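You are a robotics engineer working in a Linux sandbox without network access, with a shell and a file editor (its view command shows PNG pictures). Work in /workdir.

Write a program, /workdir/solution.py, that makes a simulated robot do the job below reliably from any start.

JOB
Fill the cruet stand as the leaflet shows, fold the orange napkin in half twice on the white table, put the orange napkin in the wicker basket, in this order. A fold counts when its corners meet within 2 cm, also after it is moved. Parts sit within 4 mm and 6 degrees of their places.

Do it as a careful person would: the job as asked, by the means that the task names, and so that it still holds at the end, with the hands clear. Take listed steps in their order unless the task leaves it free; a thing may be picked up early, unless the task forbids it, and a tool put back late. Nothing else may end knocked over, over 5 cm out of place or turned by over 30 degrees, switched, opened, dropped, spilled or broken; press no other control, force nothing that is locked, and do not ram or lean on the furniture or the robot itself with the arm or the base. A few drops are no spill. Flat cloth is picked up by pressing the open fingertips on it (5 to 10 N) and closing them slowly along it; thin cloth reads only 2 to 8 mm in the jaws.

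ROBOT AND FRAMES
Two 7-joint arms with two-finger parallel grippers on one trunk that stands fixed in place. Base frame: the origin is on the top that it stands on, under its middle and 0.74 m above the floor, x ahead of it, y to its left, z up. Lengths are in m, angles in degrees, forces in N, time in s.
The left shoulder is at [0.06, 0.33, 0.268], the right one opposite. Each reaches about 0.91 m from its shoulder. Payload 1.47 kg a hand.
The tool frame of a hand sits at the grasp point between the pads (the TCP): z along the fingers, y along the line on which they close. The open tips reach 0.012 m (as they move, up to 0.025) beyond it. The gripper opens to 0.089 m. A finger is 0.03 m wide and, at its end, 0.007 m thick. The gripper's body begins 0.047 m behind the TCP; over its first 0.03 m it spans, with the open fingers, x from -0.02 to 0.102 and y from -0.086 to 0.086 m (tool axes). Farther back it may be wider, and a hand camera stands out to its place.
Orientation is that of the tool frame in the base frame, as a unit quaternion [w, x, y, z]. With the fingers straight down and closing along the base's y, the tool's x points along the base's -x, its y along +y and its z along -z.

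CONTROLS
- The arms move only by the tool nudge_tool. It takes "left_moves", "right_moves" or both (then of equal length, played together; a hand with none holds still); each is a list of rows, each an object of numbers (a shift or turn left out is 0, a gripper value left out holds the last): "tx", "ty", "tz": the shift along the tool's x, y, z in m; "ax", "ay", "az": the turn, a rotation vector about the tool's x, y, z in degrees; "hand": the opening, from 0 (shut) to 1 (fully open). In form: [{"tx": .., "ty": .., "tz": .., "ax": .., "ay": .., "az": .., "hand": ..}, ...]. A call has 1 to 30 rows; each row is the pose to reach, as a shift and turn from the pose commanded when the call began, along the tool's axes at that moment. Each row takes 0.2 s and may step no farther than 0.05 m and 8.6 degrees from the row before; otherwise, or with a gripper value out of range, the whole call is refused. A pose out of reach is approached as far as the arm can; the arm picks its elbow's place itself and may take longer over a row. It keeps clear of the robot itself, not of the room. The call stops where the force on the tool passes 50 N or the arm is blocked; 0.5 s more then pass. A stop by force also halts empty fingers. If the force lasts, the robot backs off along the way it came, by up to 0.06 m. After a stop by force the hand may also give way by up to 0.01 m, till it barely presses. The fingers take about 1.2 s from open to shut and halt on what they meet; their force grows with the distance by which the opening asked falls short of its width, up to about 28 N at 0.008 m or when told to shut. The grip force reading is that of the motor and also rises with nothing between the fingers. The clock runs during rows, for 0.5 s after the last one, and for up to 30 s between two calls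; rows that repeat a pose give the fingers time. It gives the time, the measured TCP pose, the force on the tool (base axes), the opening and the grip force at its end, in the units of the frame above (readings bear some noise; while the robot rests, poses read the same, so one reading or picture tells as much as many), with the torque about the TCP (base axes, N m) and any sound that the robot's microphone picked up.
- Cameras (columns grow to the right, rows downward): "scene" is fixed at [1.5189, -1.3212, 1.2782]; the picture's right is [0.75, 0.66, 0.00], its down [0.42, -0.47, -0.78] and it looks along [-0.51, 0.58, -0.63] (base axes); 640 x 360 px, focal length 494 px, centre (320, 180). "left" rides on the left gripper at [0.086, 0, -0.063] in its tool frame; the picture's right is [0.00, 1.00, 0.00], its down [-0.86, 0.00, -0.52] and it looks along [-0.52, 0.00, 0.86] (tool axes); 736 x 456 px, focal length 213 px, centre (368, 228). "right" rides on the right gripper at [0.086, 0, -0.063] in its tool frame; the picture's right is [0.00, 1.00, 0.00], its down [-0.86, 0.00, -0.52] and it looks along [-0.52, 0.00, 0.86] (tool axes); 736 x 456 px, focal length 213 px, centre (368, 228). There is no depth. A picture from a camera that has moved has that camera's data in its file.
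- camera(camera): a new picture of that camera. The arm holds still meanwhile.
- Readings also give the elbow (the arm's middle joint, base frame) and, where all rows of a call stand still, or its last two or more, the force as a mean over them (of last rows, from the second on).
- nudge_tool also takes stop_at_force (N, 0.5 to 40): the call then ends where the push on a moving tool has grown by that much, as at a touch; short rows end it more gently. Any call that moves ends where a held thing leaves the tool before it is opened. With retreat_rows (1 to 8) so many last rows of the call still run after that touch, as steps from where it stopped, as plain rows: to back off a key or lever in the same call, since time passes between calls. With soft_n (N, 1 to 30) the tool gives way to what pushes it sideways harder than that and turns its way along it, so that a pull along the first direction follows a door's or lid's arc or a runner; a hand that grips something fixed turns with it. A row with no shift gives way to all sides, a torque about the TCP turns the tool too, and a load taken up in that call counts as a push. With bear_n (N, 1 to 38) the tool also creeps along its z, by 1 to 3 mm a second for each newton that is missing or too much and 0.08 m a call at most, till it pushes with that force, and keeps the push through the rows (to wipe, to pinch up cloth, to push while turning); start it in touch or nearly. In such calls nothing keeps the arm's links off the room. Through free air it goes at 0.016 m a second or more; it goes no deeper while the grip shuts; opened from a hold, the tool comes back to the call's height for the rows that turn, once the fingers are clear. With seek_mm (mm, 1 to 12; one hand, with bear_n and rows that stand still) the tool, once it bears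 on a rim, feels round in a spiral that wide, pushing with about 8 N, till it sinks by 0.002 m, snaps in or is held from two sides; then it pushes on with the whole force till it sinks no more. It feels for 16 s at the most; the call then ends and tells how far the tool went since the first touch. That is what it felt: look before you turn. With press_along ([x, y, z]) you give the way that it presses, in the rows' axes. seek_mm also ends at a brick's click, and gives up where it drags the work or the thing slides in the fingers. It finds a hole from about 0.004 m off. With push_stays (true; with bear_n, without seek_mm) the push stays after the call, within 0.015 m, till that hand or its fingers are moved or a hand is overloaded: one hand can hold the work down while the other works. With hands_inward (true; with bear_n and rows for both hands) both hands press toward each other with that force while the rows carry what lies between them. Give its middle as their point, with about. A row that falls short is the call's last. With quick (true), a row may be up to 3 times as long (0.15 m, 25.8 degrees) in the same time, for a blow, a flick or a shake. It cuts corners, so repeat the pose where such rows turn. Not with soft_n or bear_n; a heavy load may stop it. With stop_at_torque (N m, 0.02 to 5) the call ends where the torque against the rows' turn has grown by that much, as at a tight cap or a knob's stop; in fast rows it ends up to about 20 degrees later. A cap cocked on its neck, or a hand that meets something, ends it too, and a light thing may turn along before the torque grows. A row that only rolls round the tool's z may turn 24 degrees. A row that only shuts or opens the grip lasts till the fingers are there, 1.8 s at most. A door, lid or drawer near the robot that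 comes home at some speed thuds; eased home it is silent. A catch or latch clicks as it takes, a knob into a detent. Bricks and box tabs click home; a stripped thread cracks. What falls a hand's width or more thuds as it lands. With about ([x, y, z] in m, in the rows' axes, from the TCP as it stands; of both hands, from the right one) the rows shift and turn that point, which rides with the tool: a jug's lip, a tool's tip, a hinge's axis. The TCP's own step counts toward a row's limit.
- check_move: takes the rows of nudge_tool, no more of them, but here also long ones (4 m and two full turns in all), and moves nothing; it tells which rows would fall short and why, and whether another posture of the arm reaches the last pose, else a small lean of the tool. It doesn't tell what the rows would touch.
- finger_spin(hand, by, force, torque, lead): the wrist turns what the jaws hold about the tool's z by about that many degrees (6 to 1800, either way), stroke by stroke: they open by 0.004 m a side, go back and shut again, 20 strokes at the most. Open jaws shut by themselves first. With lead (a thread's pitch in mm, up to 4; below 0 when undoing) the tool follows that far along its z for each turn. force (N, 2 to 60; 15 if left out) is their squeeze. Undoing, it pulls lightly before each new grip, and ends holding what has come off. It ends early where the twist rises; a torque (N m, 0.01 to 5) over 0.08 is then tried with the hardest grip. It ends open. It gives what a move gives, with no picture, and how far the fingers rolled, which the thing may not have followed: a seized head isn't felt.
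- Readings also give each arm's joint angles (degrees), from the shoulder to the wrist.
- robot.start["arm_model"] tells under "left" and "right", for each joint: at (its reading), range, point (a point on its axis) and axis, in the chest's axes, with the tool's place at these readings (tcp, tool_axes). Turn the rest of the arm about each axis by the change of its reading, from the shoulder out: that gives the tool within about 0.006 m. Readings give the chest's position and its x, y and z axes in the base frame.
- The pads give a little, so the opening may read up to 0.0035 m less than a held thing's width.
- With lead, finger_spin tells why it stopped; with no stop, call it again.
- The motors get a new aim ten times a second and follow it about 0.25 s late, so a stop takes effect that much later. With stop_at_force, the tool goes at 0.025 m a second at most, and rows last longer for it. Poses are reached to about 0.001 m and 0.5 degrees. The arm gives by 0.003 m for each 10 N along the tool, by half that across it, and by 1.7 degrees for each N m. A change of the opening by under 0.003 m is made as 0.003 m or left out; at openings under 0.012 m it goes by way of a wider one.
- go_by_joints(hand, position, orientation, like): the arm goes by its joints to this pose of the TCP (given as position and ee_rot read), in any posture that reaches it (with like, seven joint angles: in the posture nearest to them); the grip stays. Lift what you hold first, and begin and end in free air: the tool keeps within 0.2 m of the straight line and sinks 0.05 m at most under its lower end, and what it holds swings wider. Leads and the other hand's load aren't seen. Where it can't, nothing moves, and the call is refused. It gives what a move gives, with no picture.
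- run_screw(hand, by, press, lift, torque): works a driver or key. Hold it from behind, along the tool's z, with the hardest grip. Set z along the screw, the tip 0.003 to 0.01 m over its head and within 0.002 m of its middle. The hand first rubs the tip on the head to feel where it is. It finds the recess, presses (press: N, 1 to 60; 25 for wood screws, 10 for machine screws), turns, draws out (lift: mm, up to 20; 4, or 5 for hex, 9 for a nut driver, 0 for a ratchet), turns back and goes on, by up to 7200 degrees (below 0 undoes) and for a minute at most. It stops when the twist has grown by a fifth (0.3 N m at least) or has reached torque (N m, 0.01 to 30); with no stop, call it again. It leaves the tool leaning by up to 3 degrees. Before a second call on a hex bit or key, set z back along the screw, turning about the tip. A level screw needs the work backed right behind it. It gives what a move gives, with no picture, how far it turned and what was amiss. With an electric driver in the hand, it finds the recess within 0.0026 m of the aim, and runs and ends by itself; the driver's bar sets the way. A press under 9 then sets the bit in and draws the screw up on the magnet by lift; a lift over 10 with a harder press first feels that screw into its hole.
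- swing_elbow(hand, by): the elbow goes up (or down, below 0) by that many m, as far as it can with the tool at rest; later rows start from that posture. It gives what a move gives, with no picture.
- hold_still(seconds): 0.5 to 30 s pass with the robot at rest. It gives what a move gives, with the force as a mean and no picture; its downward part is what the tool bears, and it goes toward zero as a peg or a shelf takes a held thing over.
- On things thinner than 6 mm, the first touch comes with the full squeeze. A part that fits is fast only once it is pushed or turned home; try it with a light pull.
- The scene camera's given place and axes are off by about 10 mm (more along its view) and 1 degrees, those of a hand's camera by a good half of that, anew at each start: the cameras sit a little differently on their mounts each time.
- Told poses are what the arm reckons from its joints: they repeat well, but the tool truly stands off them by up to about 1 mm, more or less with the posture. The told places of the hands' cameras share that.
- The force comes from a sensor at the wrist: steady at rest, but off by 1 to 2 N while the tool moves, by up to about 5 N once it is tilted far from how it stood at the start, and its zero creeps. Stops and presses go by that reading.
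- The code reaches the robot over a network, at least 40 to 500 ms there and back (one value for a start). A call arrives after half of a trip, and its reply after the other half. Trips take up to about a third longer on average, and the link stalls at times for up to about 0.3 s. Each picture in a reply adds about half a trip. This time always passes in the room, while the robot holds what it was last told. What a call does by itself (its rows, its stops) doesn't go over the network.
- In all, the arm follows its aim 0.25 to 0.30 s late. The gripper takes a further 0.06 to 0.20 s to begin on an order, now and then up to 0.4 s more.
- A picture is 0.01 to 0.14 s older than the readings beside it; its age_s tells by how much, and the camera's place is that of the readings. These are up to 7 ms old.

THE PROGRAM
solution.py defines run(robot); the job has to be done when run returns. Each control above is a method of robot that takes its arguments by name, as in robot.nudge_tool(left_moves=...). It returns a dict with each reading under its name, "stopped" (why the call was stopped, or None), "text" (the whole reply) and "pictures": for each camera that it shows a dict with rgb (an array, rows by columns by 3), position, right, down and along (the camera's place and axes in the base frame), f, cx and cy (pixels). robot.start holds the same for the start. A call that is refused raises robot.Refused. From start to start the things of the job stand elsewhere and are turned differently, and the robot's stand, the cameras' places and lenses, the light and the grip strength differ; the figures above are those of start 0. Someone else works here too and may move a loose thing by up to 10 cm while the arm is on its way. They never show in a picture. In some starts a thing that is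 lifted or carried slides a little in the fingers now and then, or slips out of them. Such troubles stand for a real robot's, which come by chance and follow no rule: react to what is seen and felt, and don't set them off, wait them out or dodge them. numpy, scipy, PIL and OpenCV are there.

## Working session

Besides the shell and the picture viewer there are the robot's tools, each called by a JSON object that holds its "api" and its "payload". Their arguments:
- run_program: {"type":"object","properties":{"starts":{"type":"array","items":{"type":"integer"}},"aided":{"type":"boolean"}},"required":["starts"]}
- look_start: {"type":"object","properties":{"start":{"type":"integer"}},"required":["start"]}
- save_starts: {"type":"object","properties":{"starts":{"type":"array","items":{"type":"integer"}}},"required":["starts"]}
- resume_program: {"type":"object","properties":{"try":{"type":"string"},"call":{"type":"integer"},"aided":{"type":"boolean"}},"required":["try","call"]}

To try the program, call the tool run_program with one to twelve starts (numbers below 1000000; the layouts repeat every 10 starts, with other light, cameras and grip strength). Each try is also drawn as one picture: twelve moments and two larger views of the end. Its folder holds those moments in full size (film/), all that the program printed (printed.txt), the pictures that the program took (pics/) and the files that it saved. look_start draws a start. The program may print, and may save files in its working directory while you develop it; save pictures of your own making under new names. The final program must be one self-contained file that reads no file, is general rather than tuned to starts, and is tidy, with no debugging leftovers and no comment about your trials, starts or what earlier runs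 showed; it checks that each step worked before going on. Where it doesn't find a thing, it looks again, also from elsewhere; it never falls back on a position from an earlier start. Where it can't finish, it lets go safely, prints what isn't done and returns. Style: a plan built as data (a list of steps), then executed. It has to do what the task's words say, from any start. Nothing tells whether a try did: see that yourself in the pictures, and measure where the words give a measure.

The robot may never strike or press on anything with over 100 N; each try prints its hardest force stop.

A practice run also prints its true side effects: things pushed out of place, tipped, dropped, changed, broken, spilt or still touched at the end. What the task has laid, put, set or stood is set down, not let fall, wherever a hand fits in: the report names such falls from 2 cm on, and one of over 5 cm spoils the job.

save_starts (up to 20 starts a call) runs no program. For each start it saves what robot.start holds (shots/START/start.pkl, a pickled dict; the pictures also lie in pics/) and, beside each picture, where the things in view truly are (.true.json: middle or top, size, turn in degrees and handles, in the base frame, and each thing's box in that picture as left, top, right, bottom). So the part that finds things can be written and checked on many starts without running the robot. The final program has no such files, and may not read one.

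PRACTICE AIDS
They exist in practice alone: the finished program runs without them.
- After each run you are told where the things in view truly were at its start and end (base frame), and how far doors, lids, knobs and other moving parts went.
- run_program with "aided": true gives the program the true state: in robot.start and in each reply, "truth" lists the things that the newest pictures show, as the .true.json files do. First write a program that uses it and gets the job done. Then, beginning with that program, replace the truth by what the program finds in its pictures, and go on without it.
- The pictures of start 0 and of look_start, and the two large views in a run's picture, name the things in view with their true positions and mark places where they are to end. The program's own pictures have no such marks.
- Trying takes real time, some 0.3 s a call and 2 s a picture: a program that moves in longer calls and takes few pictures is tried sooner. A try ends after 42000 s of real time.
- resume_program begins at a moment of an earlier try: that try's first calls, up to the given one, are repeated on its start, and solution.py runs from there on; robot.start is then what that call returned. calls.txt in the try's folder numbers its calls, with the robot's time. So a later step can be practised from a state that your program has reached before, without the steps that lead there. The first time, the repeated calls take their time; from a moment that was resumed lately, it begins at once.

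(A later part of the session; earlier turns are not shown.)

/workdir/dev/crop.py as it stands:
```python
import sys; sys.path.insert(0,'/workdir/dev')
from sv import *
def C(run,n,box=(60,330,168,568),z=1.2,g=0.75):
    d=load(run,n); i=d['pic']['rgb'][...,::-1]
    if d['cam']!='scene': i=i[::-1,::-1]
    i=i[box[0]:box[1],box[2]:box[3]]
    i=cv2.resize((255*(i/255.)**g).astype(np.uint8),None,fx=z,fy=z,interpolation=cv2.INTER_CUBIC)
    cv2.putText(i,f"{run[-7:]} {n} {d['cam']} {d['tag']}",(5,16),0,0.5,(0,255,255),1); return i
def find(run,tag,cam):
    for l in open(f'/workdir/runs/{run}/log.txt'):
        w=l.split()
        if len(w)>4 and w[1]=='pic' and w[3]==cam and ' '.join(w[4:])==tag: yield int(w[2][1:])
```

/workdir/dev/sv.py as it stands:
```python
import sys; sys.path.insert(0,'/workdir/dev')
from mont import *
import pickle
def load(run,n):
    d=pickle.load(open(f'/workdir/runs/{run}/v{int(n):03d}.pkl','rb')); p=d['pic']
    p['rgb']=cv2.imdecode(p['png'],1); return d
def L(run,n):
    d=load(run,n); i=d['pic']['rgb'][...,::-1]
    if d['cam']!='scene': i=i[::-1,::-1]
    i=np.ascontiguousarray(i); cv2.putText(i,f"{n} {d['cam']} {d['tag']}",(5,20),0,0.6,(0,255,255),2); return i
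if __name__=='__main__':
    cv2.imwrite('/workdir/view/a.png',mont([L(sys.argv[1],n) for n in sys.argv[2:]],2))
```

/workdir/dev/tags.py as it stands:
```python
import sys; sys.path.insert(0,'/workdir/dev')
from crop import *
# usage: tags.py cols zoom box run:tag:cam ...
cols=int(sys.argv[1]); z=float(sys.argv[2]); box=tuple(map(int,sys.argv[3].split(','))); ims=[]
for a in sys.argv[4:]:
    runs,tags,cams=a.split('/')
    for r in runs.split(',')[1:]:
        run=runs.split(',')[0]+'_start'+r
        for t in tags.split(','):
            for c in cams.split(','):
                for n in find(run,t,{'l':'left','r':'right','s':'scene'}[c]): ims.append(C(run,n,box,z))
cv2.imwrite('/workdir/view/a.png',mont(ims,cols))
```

View /workdir/view/a.png

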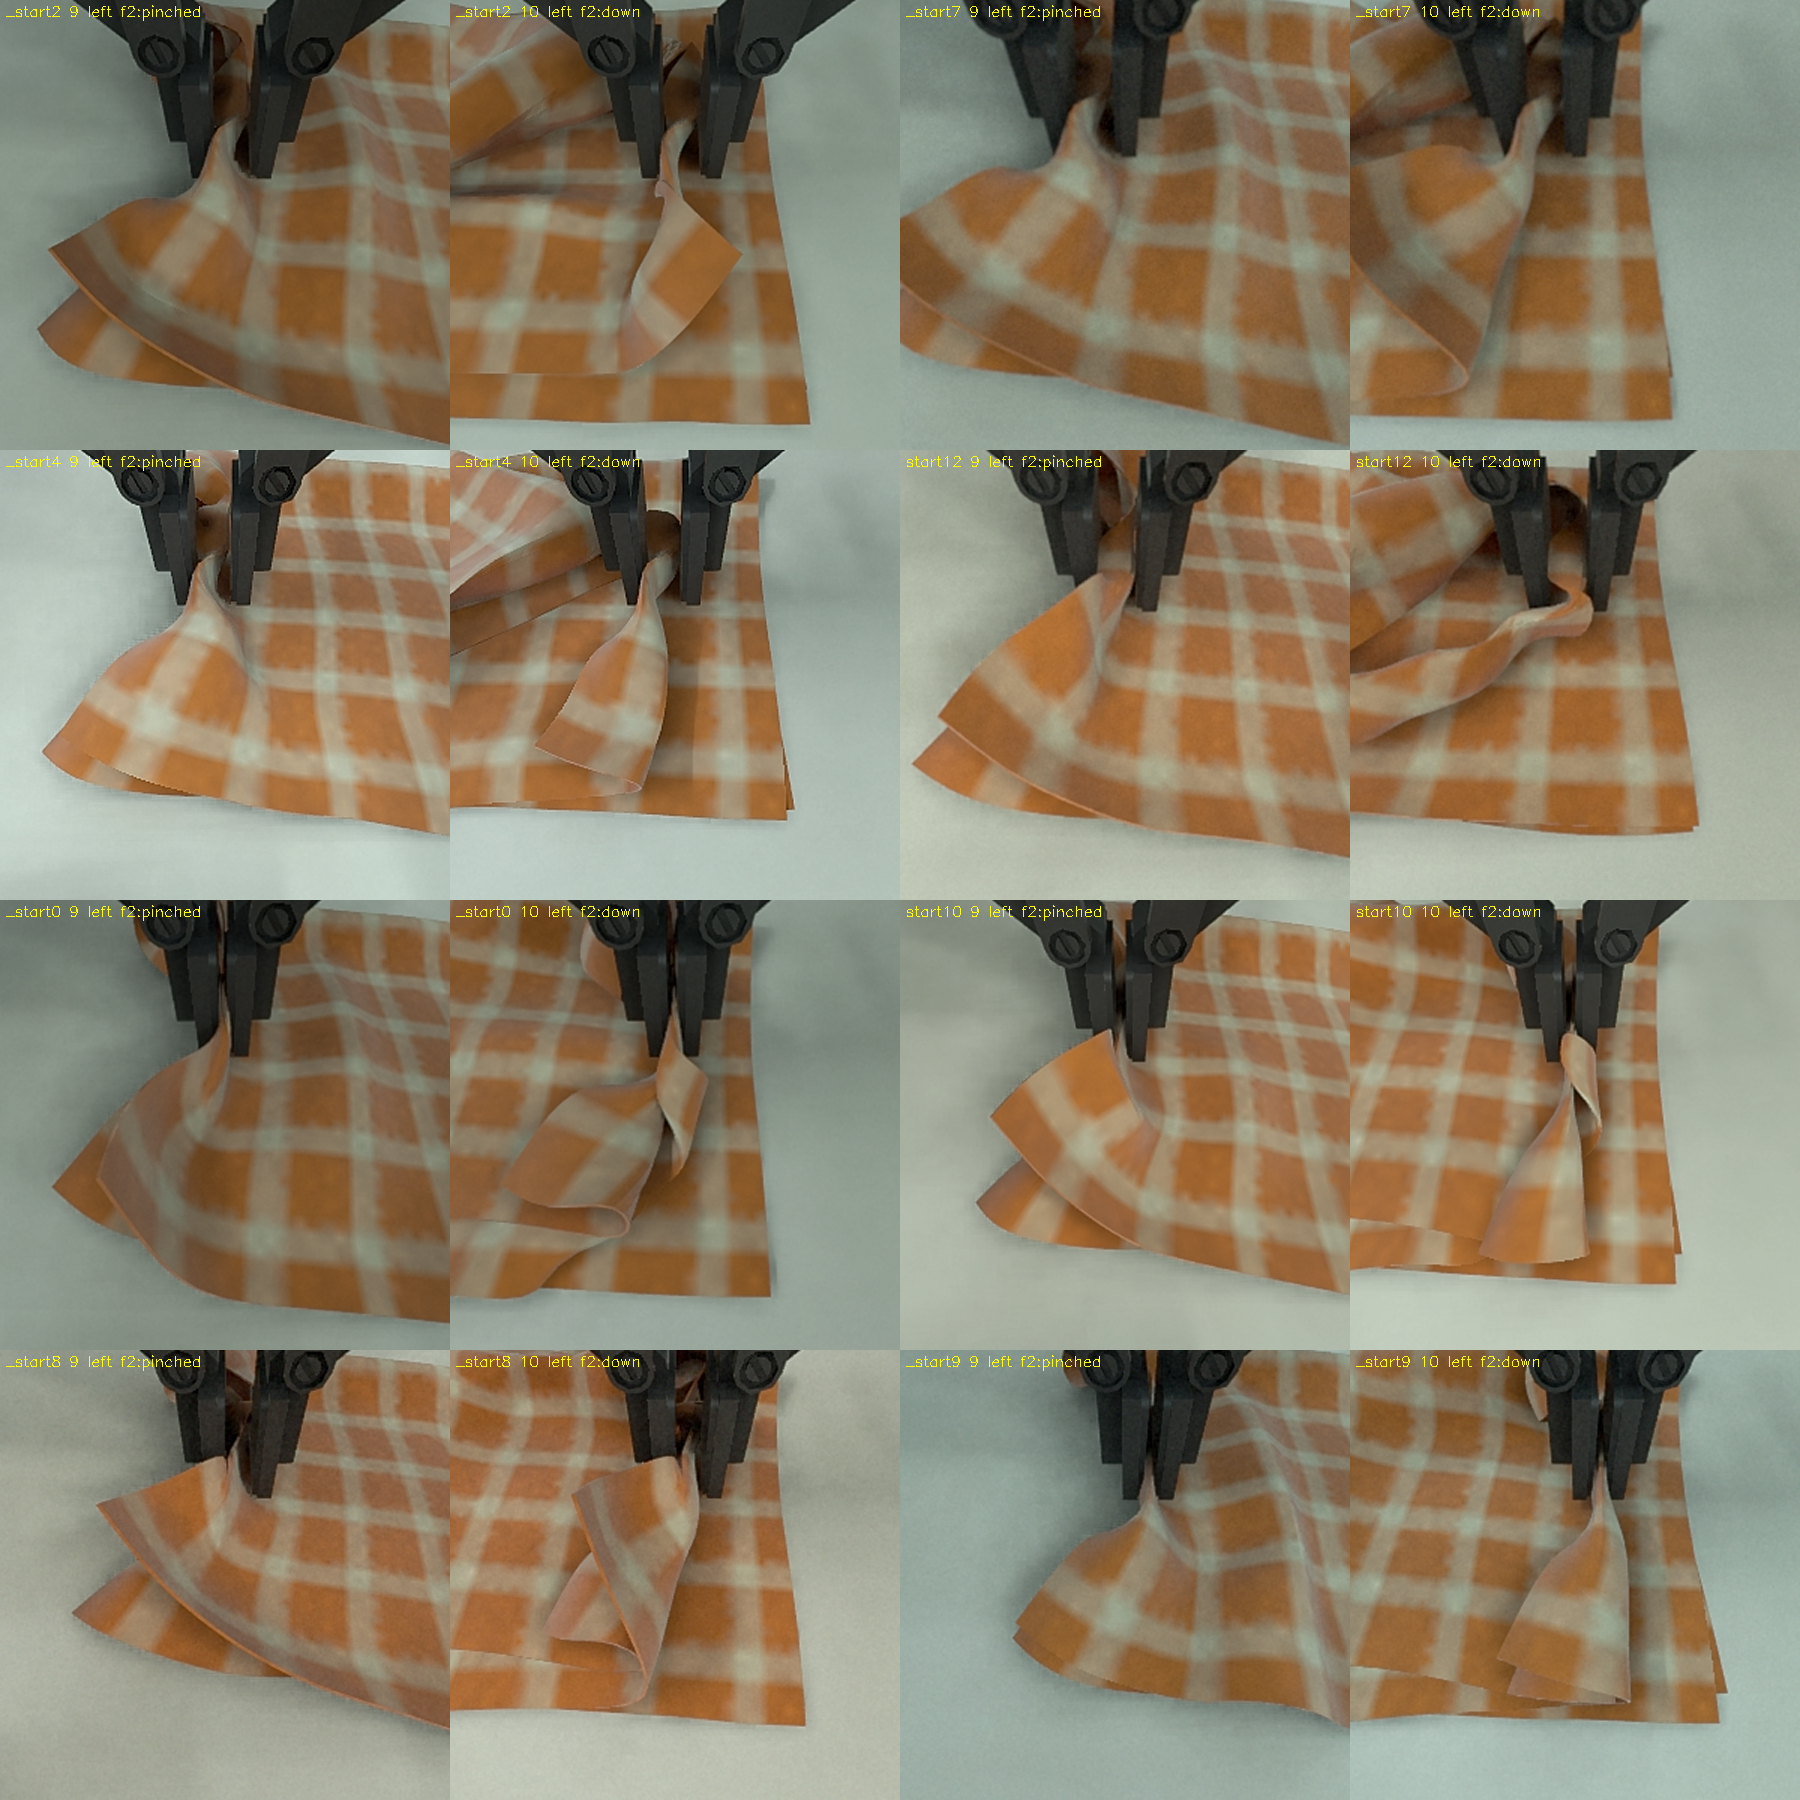

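```bash
cd /workdir && grep -A8 "## f1:go" runs/026_start3/log.txt | cut -c1-420; grep -B1 -A8 "## f1:go" runs/026_start4/log.txt | cut -c1-330; grep -n -i -B1 -A14 "def square" dev/e13.py | cut -c1-260 | head -60; python - <<'EOF'
import sys; sys.path.insert(0,'dev')
from crop import *
for n in find('026_start3','trouble','right'):
    d=load('026_start3',n); print({k:v for k,v in d['st'].items() if 'elbow' in k or 'position' in k})
EOF
```

```text
## f1:go
14 32.3 nudge_  L16 [0.3061, 0.5805, 0.2145] F[0.3, -0.2, 0.2] o0.0519 g0.1 J[-26.5, -23.5, -17.5, 141.2, -7.8, 61.4, 29.3] R16 [0.2221, 0.378, 0.2195] F[0.2, -0.1, 0.0] o0.0519 g0.1 J[56.9, 53.5, 43.9, 52.0, -36.7, 73.0, 22.3]  
15 33.6 swing_ {'hand': 'right', 'by': 0.15} R0 [0.2221, 0.3779, 0.2195] F[-0.1, 0.0, 0.2] o0.0519 g0.1 J[66.5, 48.4, 21.2, 53.2, -17.1, 68.8, 15.4]  
16 36.3 nudge_  L6 [0.3053, 0.5809, 0.057] F[0.2, 0.1, 0.3] o0.0519 g0.1 J[-24.4, -3.2, -21.9, 153.5, -0.5, 29.1, 22.7] R6 [0.2211, 0.3818, 0.0584] F[0.0, -0.1, 0.0] o0.0519 g0.0 J[68.8, 60.4, 17.5, 56.5, -20.6, 57.6, 18.1]  
17 37.2 nudge_  L4 [0.3056, 0.5813, 0.0565] F[0.1, 0.1, 0.2] o0.0519 g0.1 J[-24.4, -3.1, -21.9, 153.5, -0.3, 29.0, 22.6] R4 [0.2208, 0.3825, 0.0577] F[0.2, 0.0, 0.3] o0.0519 g0.0 J[68.9, 60.7, 17.4, 56.2, -20.6, 57.6, 18.2] stopped in row 2 (left hand): the arm was blocked (arm near the other arm); the commanded pose is now the measured one 
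## trouble
18 pic v001 right trouble
## trouble
19 pic v002 left trouble
sl:done own [[0.47, 0.148, 0.001], [0.633, 0.449, 0.001], [0.341, 0.617, 0.001], [0.174, 0.319, 0.001]] out [[0.174, 0.319, 0.001], [0.47, 0.148, 0.001], [0.633, 0.449, 0.001], [0.341, 0.617, 0.001]] 0.002 1.0
## f1:go
14 29.1 nudge_  L16 [0.3234, 0.5465, 0.214] F[0.1, 0.2, 0.0] o0.052 g0.1 J[110.7, 27.4, -153.2, 142.6, 13.8, 62.9, 9.7] R16 [0.225, 0.3673, 0.215] F[0.2, -0.3, 0.7] o0.052 g0.0 J[70.9, 50.7, 13.1, 46.9, -10.7, 75.5, 19.5]  
15 31.6 nudge_  L6 [0.3222, 0.5467, 0.0575] F[0.3, -0.1, 0.1] o0.052 g0.2 J[108.4, 5.6, -147.2, 155.3, 7.8, 29.4, 15.3] R6 [0.2232, 0.3689, 0.0584] F[0.2, 0.0, 0.2] o0.052 g0.0 J[71.7, 58.7, 10.9, 57.7, -13.7, 59.1, 22.2]  
16 33.0 nudge_  L4 [0.3232, 0.5473, 0.0313] F[0.5, -0.3, 0.0] o0.052 g0.1 J[106.1, -0.6, -146.0, 156.0, 1.1, 22.9, 20.7] R4 [0.2224, 0.3693, 0.0326] F[0.1, 0.1, 0.3] o0.052 g0.0 J[72.0, 60.9, 10.4, 58.0, -14.0, 56.7, 23.1]  
17 34.8 nudge_ {'bear_n': 6, 'push_stays': True} L6 [0.3239, 0.5476, 0.0234] F[-0.9, -1.3, 6.3] o0.0525 g1.3 J[105.6, -2.8, -146.1, 155.9, -2.0, 21.2, 22.8] R6 [0.2237, 0.3716, 0.0238] F[-0.3, -0.7, 6.2] o0.0525 g1.2 J[72.1, 62.3, 10.3, 56.9, -14.1, 56.1, 23.1]  
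level [-0.43, -0.5] [0.86, 1.04] [-0.0011, -0.0016]
18 36.1 nudge_ {'bear_n': 6, 'push_stays': True} L4 [0.3239, 0.5476, 0.0234] F[-0.9, -1.3, 6.4] o0.0525 g1.2 J[105.6, -2.8, -146.1, 155.9, -2.0, 21.2, 22.8] R4 [0.2234, 0.3717, 0.0238] F[-0.4, -0.8, 6.2] o0.0525 g0.9 J[72.3, 62.4, 10.2, 56.7, -14.2, 56.3, 23.1]  
level [0.68, -0.49] [1.11, 1.04] [-0.0011, -0.0016]
19 37.5 nudge_ {'bear_n': 6, 'push_stays': True} L4 [0.3238, 0.5478, 0.0234] F[-1.2, -2.0, 6.0] o0.0525 g1.1 J[105.4, -2.9, -146.0, 155.8, -1.4, 21.4, 22.3] R4 [0.2238, 0.3717, 0.0237] F[0.0, -0.9, 6.1] o0.052 g0.7 J[72.2, 62.7, 10.3, 56.1, -14.0, 56.7, 22.9]  
60-        if rep['stopped']: print('  stopped',rep['stopped'][:60])
61:    def square(name,hs,e,D,width,layers):
62-        U=heading(D); gap=0.005; op=V[0]+gap
63-        T,it=press(hs,e+U*(V[0]-op/2),D,width,op,0.0008*layers,V[2]); pic(name+':sq0',hs[0])
64-        squeeze(T,D,V[1]+gap,-1,V[2]); pic(name+':sq1',hs[0]); o=[A.opening(h) for h in hs]
65-        A.follow([{h:shifted(A.pose(h),UP*0.032) for h in hs}],step=0.012)
66-        C=pic(name+':sq',*hs); say(f' sq{it} t{[round(float(v)*1000,1) for v in T.values()]}',C); return C
67-    def take(name,e,D,width,layers,clear):
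68-        U,W=heading(D),heading(D+90); op=DEPTH+clear
69-        T,it=press(HANDS,e+U*(DEPTH-op/2),D,width,op,0.0008*layers,6)
70-        squeeze(T,D,0,1,6)
71-        rows=[{'tz':z,'hand':0.0} for z in (-0.002,-0.004,-0.005,-0.005,-0.006,-0.006)]
72-        A.call('nudge_tool',**{h+'_moves':rows for h in HANDS}); pic(name+':pinched','left','right')
73-        P={h:tip_of(A.pose(h))[:2] for h in HANDS}; mid=(P['left']+P['right'])/2; width=(P['left']-P['right'])@W-0.004
74-        A.follow([pair(mid,D,width,0.04)],step=0.008)
75-        print(name,'it',it,'t',[round(float(v)*1000,1) for v in T.values()],'o',[A.opening(h) for h in HANDS])
{'left_position': [0.3056, 0.5813, 0.0565], 'left_elbow': [0.082, 0.3609, 0.5629], 'right_position': [0.2208, 0.3825, 0.0577], 'right_elbow': [0.1458, -0.0629, 0.368]}
```

```bash
cd /workdir && python dev/tags.py 4 2 130,360,255,480 024,1,3,5,10/f2:pressed/l 026,22,5/f2:pressed/l 025,0,12/f2:pressed/l
```

```text
(no output)
```

View /workdir/view/a.png

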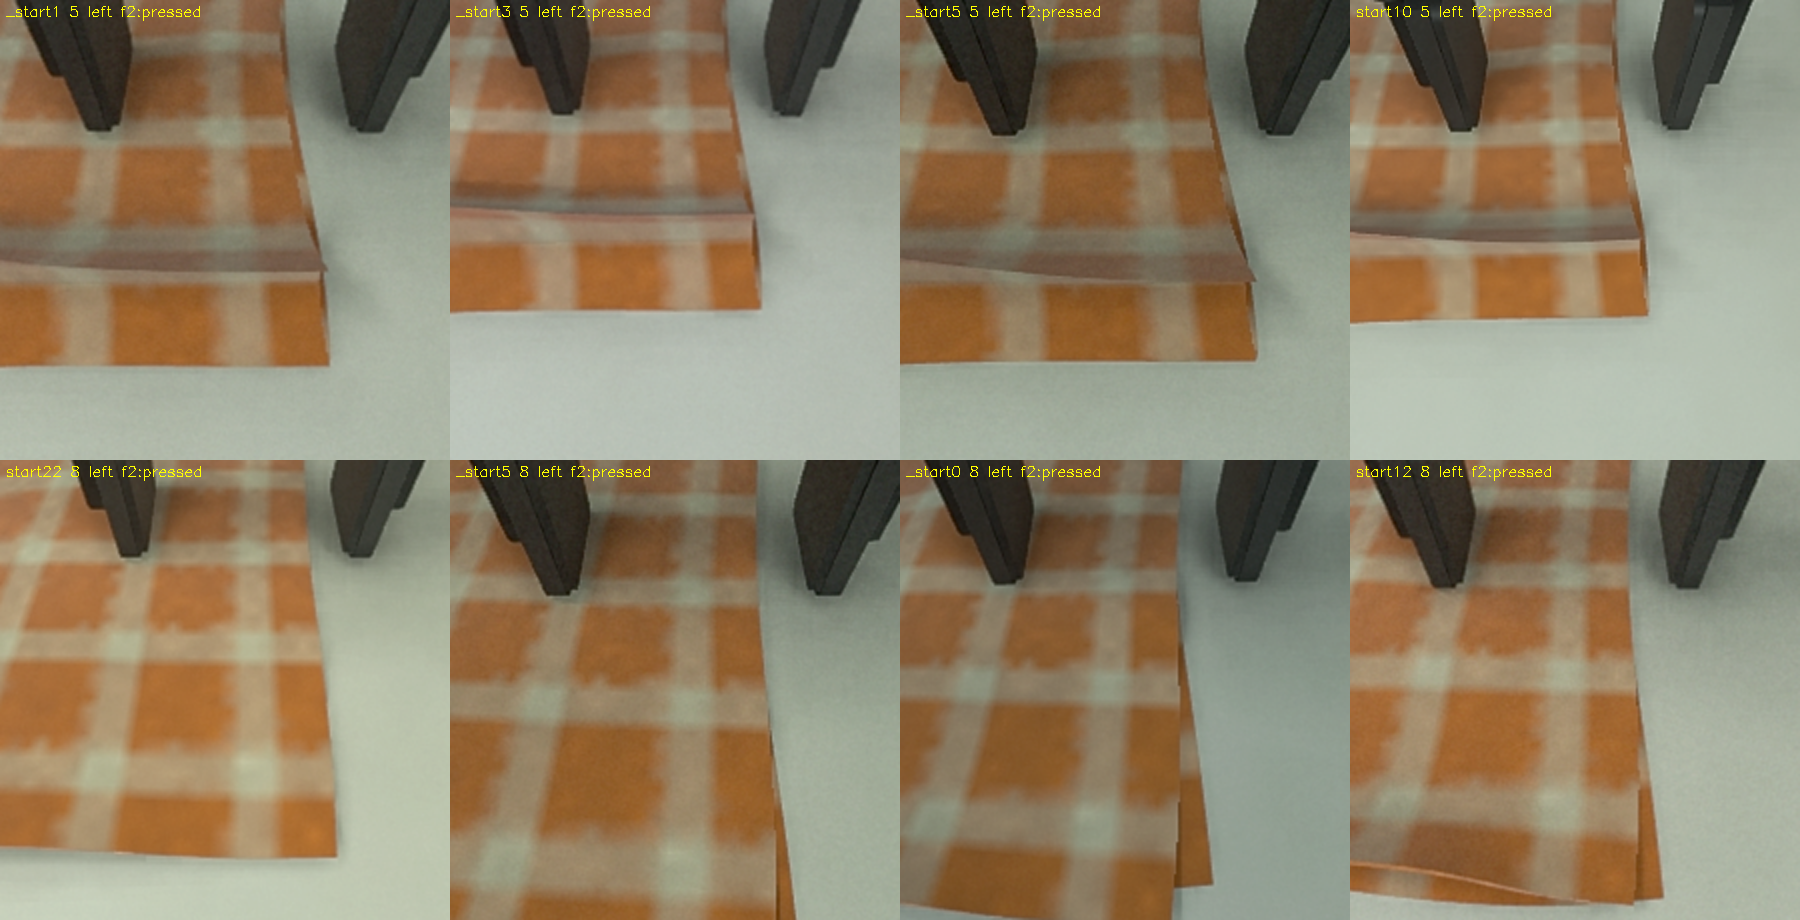

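```bash
cd /workdir && cat src/a_base.py
```

```text
import itertools
from collections import namedtuple

import cv2
import numpy as np
from scipy import ndimage
from scipy.optimize import least_squares
from scipy.spatial.transform import Rotation

# ------------------------------------------------------------------ the robot

HANDS = ("left", "right")
SHOULDER = {"left": np.array([0.06, 0.33, 0.268]), "right": np.array([0.06, -0.33, 0.268])}
FULL_OPENING = 0.089
TIP = 0.025                  # how far nearly shut fingertips reach beyond the TCP
WRIST_BACK, WRIST_SIDE = 0.247, 0.076
UPPER_ARM, FOREARM = 0.2977, 0.3511
LEAST_ARM_RISE = 20.0        # the elbow stays this far up, to pass over the leaflet
UP = np.array([0.0, 0.0, 1.0])

Pose = namedtuple("Pose", "p R")


class Trouble(Exception):
    """A step did not work out."""


class Slipped(Trouble):
    """A held thing left the fingers."""


def heading(degrees):
    return np.array([np.cos(np.radians(degrees)), np.sin(np.radians(degrees))])


def bearing(v):
    return float(np.degrees(np.arctan2(v[1], v[0])))


def wrap(degrees):
    return (degrees + 180.0) % 360.0 - 180.0


def unit(v):
    return v / (np.linalg.norm(v, axis=-1, keepdims=True) + 1e-12)


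def spin(degrees):
    return Rotation.from_euler("z", degrees, degrees=True).as_matrix()


def tip_over(lean):
    """The turn that tips the vertical toward the level vector lean (its length in degrees)."""
    return Rotation.from_rotvec([-lean[1], lean[0], 0.0], degrees=True).as_matrix()


def attitude(camera_side, lean=(0.0, 0.0)):
    """Fingers down, the camera toward the bearing camera_side, the wrist leaning by lean."""
    return tip_over(lean) @ spin(camera_side) @ np.diag([1.0, -1.0, -1.0])


def lean_of(axis):
    """The lean of an upward axis, as tip_over takes it."""
    return unit(axis[:2]) * np.degrees(np.arccos(np.clip(axis[2], -1, 1)))


def side_and_lean(R):
    lean = lean_of(-R[:, 2])
    return bearing(tip_over(lean).T @ R[:, 0]), lean


def at_tip(point, R):
    return Pose(np.asarray(point, float) - TIP * R[:, 2], R)


def tip_of(pose):
    return pose.p + TIP * pose.R[:, 2]


def shifted(pose, by):
    return Pose(pose.p + by, pose.R)


def within_reach(hand, pose, least_rise=LEAST_ARM_RISE):
    """Whether the arm holds the pose with its elbow well up and not folded tight."""
    z = pose.R[:, 2]
    flange = pose.p - WRIST_BACK * z - SHOULDER[hand]
    wrist = flange - WRIST_SIDE * unit(flange - (flange @ z) * z)
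    d = np.linalg.norm(wrist)
    if not 0.17 < d < 0.635:
        return False
    bend = np.arccos((UPPER_ARM ** 2 + d ** 2 - FOREARM ** 2) / (2 * UPPER_ARM * d))
    return np.degrees(bend + np.arcsin(wrist[2] / d)) >= least_rise


def between(a, b, count):
    turn = Rotation.from_matrix(a.R.T @ b.R).as_rotvec()
    return [Pose(a.p + (b.p - a.p) * k / count,
                 a.R @ Rotation.from_rotvec(turn * k / count).as_matrix())
            for k in range(1, count + 1)]


def rows_needed(a, b, step):
    angle = np.degrees(Rotation.from_matrix(a.R.T @ b.R).magnitude())
    return max(1, int(np.ceil(max(np.linalg.norm(b.p - a.p) / step, angle / 8.0))))


class Arms:
    """The robot's controls, in terms of poses in the base frame."""

    def __init__(self, robot):
        self.robot = robot
        self.state = dict(robot.start)

    def call(self, control, **arguments):
        try:
            reply = getattr(self.robot, control)(**arguments)
        except self.robot.Refused as refusal:
            raise Trouble(f"{control} was refused: {refusal}")
        self.state.update(reply)
        return reply

    def pose(self, hand):
        w, x, y, z = self.state[hand + "_ee_rot"]
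        return Pose(np.array(self.state[hand + "_position"], float),
                    Rotation.from_quat([x, y, z, w]).as_matrix())

    def opening(self, hand):
        return self.state[hand + "_opening"]

    def force(self, hand):
        return np.array(self.state[hand + "_wrist_force"], float)

    def _row(self, hand, goal, opening):
        now = self.pose(hand)
        shift = now.R.T @ (goal.p - now.p)
        turn = Rotation.from_matrix(now.R.T @ goal.R).as_rotvec(degrees=True)
        row = dict(zip(("tx", "ty", "tz", "ax", "ay", "az"), map(float, (*shift, *turn))))
        if opening is not None:
            row["hand"] = min(1.0, opening / FULL_OPENING)
        return row

    def follow(self, waypoints, step=0.04, opening=None, **options):
        """Lead the hands together through waypoints, each a dict of hand: Pose.

        Returns whether a touch that was asked for (stop_at_force) ended the move.
        """
        last = {hand: self.pose(hand) for hand in waypoints[0]}
        path = []
        for waypoint in waypoints:
            count = max(rows_needed(last[h], waypoint[h], step) for h in last)
            legs = {h: between(last[h], waypoint[h], count) for h in last}
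            path += [{h: legs[h][k] for h in last} for k in range(count)]
            last = waypoint
        for part in np.array_split(np.arange(len(path)), -(-len(path) // 20)):
            moves = {h + "_moves": [self._row(h, path[k][h], opening) for k in part] for h in last}
            stopped = self.call("nudge_tool", **moves, **options)["stopped"]
            if stopped and "left the tool" in stopped:
                raise Slipped(stopped)
            if stopped and "as was asked" in stopped:
                return True
            if stopped:
                raise Trouble(stopped)
        for hand, goal in last.items():
            if np.linalg.norm(self.pose(hand).p - goal.p) > 0.015:
                raise Trouble(f"the {hand} hand fell short of its goal")
        return False

    def move(self, hand, *poses, **options):
        return self.follow([{hand: pose} for pose in poses], **options)

    def arc(self, hand, goal, count=8):
        """Poses from here to goal that turn the hand the way round that its wrist joint allows."""
        now = self.pose(hand)
        (side0, lean0), (side1, lean1) = side_and_lean(now.R), side_and_lean(goal.R)
        out0, out1 = (bearing(pose.p - SHOULDER[hand]) for pose in (now, goal))
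        joint = self.state[hand + "_joint angles"][6] * (1 if hand == "left" else -1)
        rough = wrap(side1 - out1) - joint + out1 - out0
        turn = rough + wrap(side1 - side0 - rough)
        return [Pose(now.p + (goal.p - now.p) * t, attitude(side0 + turn * t, lean0 + (lean1 - lean0) * t))
                for t in np.arange(1, count + 1) / count]

    def grip(self, hands, opening):
        row = {"hand": min(1.0, opening / FULL_OPENING)}
        self.call("nudge_tool", **{hand + "_moves": [row] for hand in hands})

    def raise_elbow(self, hand):
        """Swing the elbow back up if it has wandered to one side."""
        elbow = np.array(self.state[hand + "_elbow"]) - SHOULDER[hand]
        pose = self.pose(hand)
        out = unit((pose.p - WRIST_BACK * pose.R[:, 2] - SHOULDER[hand])[:2])
        if abs(out[0] * elbow[1] - out[1] * elbow[0]) > 0.25 * abs(elbow[2]):
            self.call("swing_elbow", hand=hand, by=0.15)


# ------------------------------------------------------------------ the things

Kind = namedtuple("Kind", "outline radius height grasp grasp_width")
BOTTLE = Kind(((0.0, 0.0225), (0.062, 0.0225), (0.086, 0.0095), (0.1, 0.0092), (0.1, 0.0105),
               (0.108, 0.0105), (0.113, 0.003), (0.128, 0.0025)), 0.0225, 0.128, 0.102, 0.021)
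SHAKER = Kind(((0.0, 0.016), (0.059, 0.016), (0.064, 0.01), (0.066, 0.002)), 0.016, 0.066, 0.045, 0.032)
CUP = Kind(((0.0, 0.016), (0.043, 0.016), (0.043, 0.012), (0.066, 0.012)), 0.016, 0.066, 0.039, 0.032)
PAD = 0.013                  # the grasp height of a cruet lies this far beyond the TCP

# The stand in its own frame: x from the handle toward the small rings.
BOARD_HALF, BOARD_TOP, RING_TOP = np.array([0.0678, 0.1097]), 0.012, 0.0317
RINGS = ([(-0.0236, 0.072 * k, 0.0252) for k in (-1, 0, 1)]
         + [(0.0424, 0.056 * k, 0.0187) for k in (-1.5, -0.5, 0.5, 1.5)])
HANDLE = np.array([(-0.063, y, z) for y, z in ((-0.036, 0.012), (-0.036, 0.143), (-0.03, 0.155), (-0.018, 0.16),
                                               (0.018, 0.16), (0.03, 0.155), (0.036, 0.143), (0.036, 0.012))])
TRAY_FLOOR = 0.004
```

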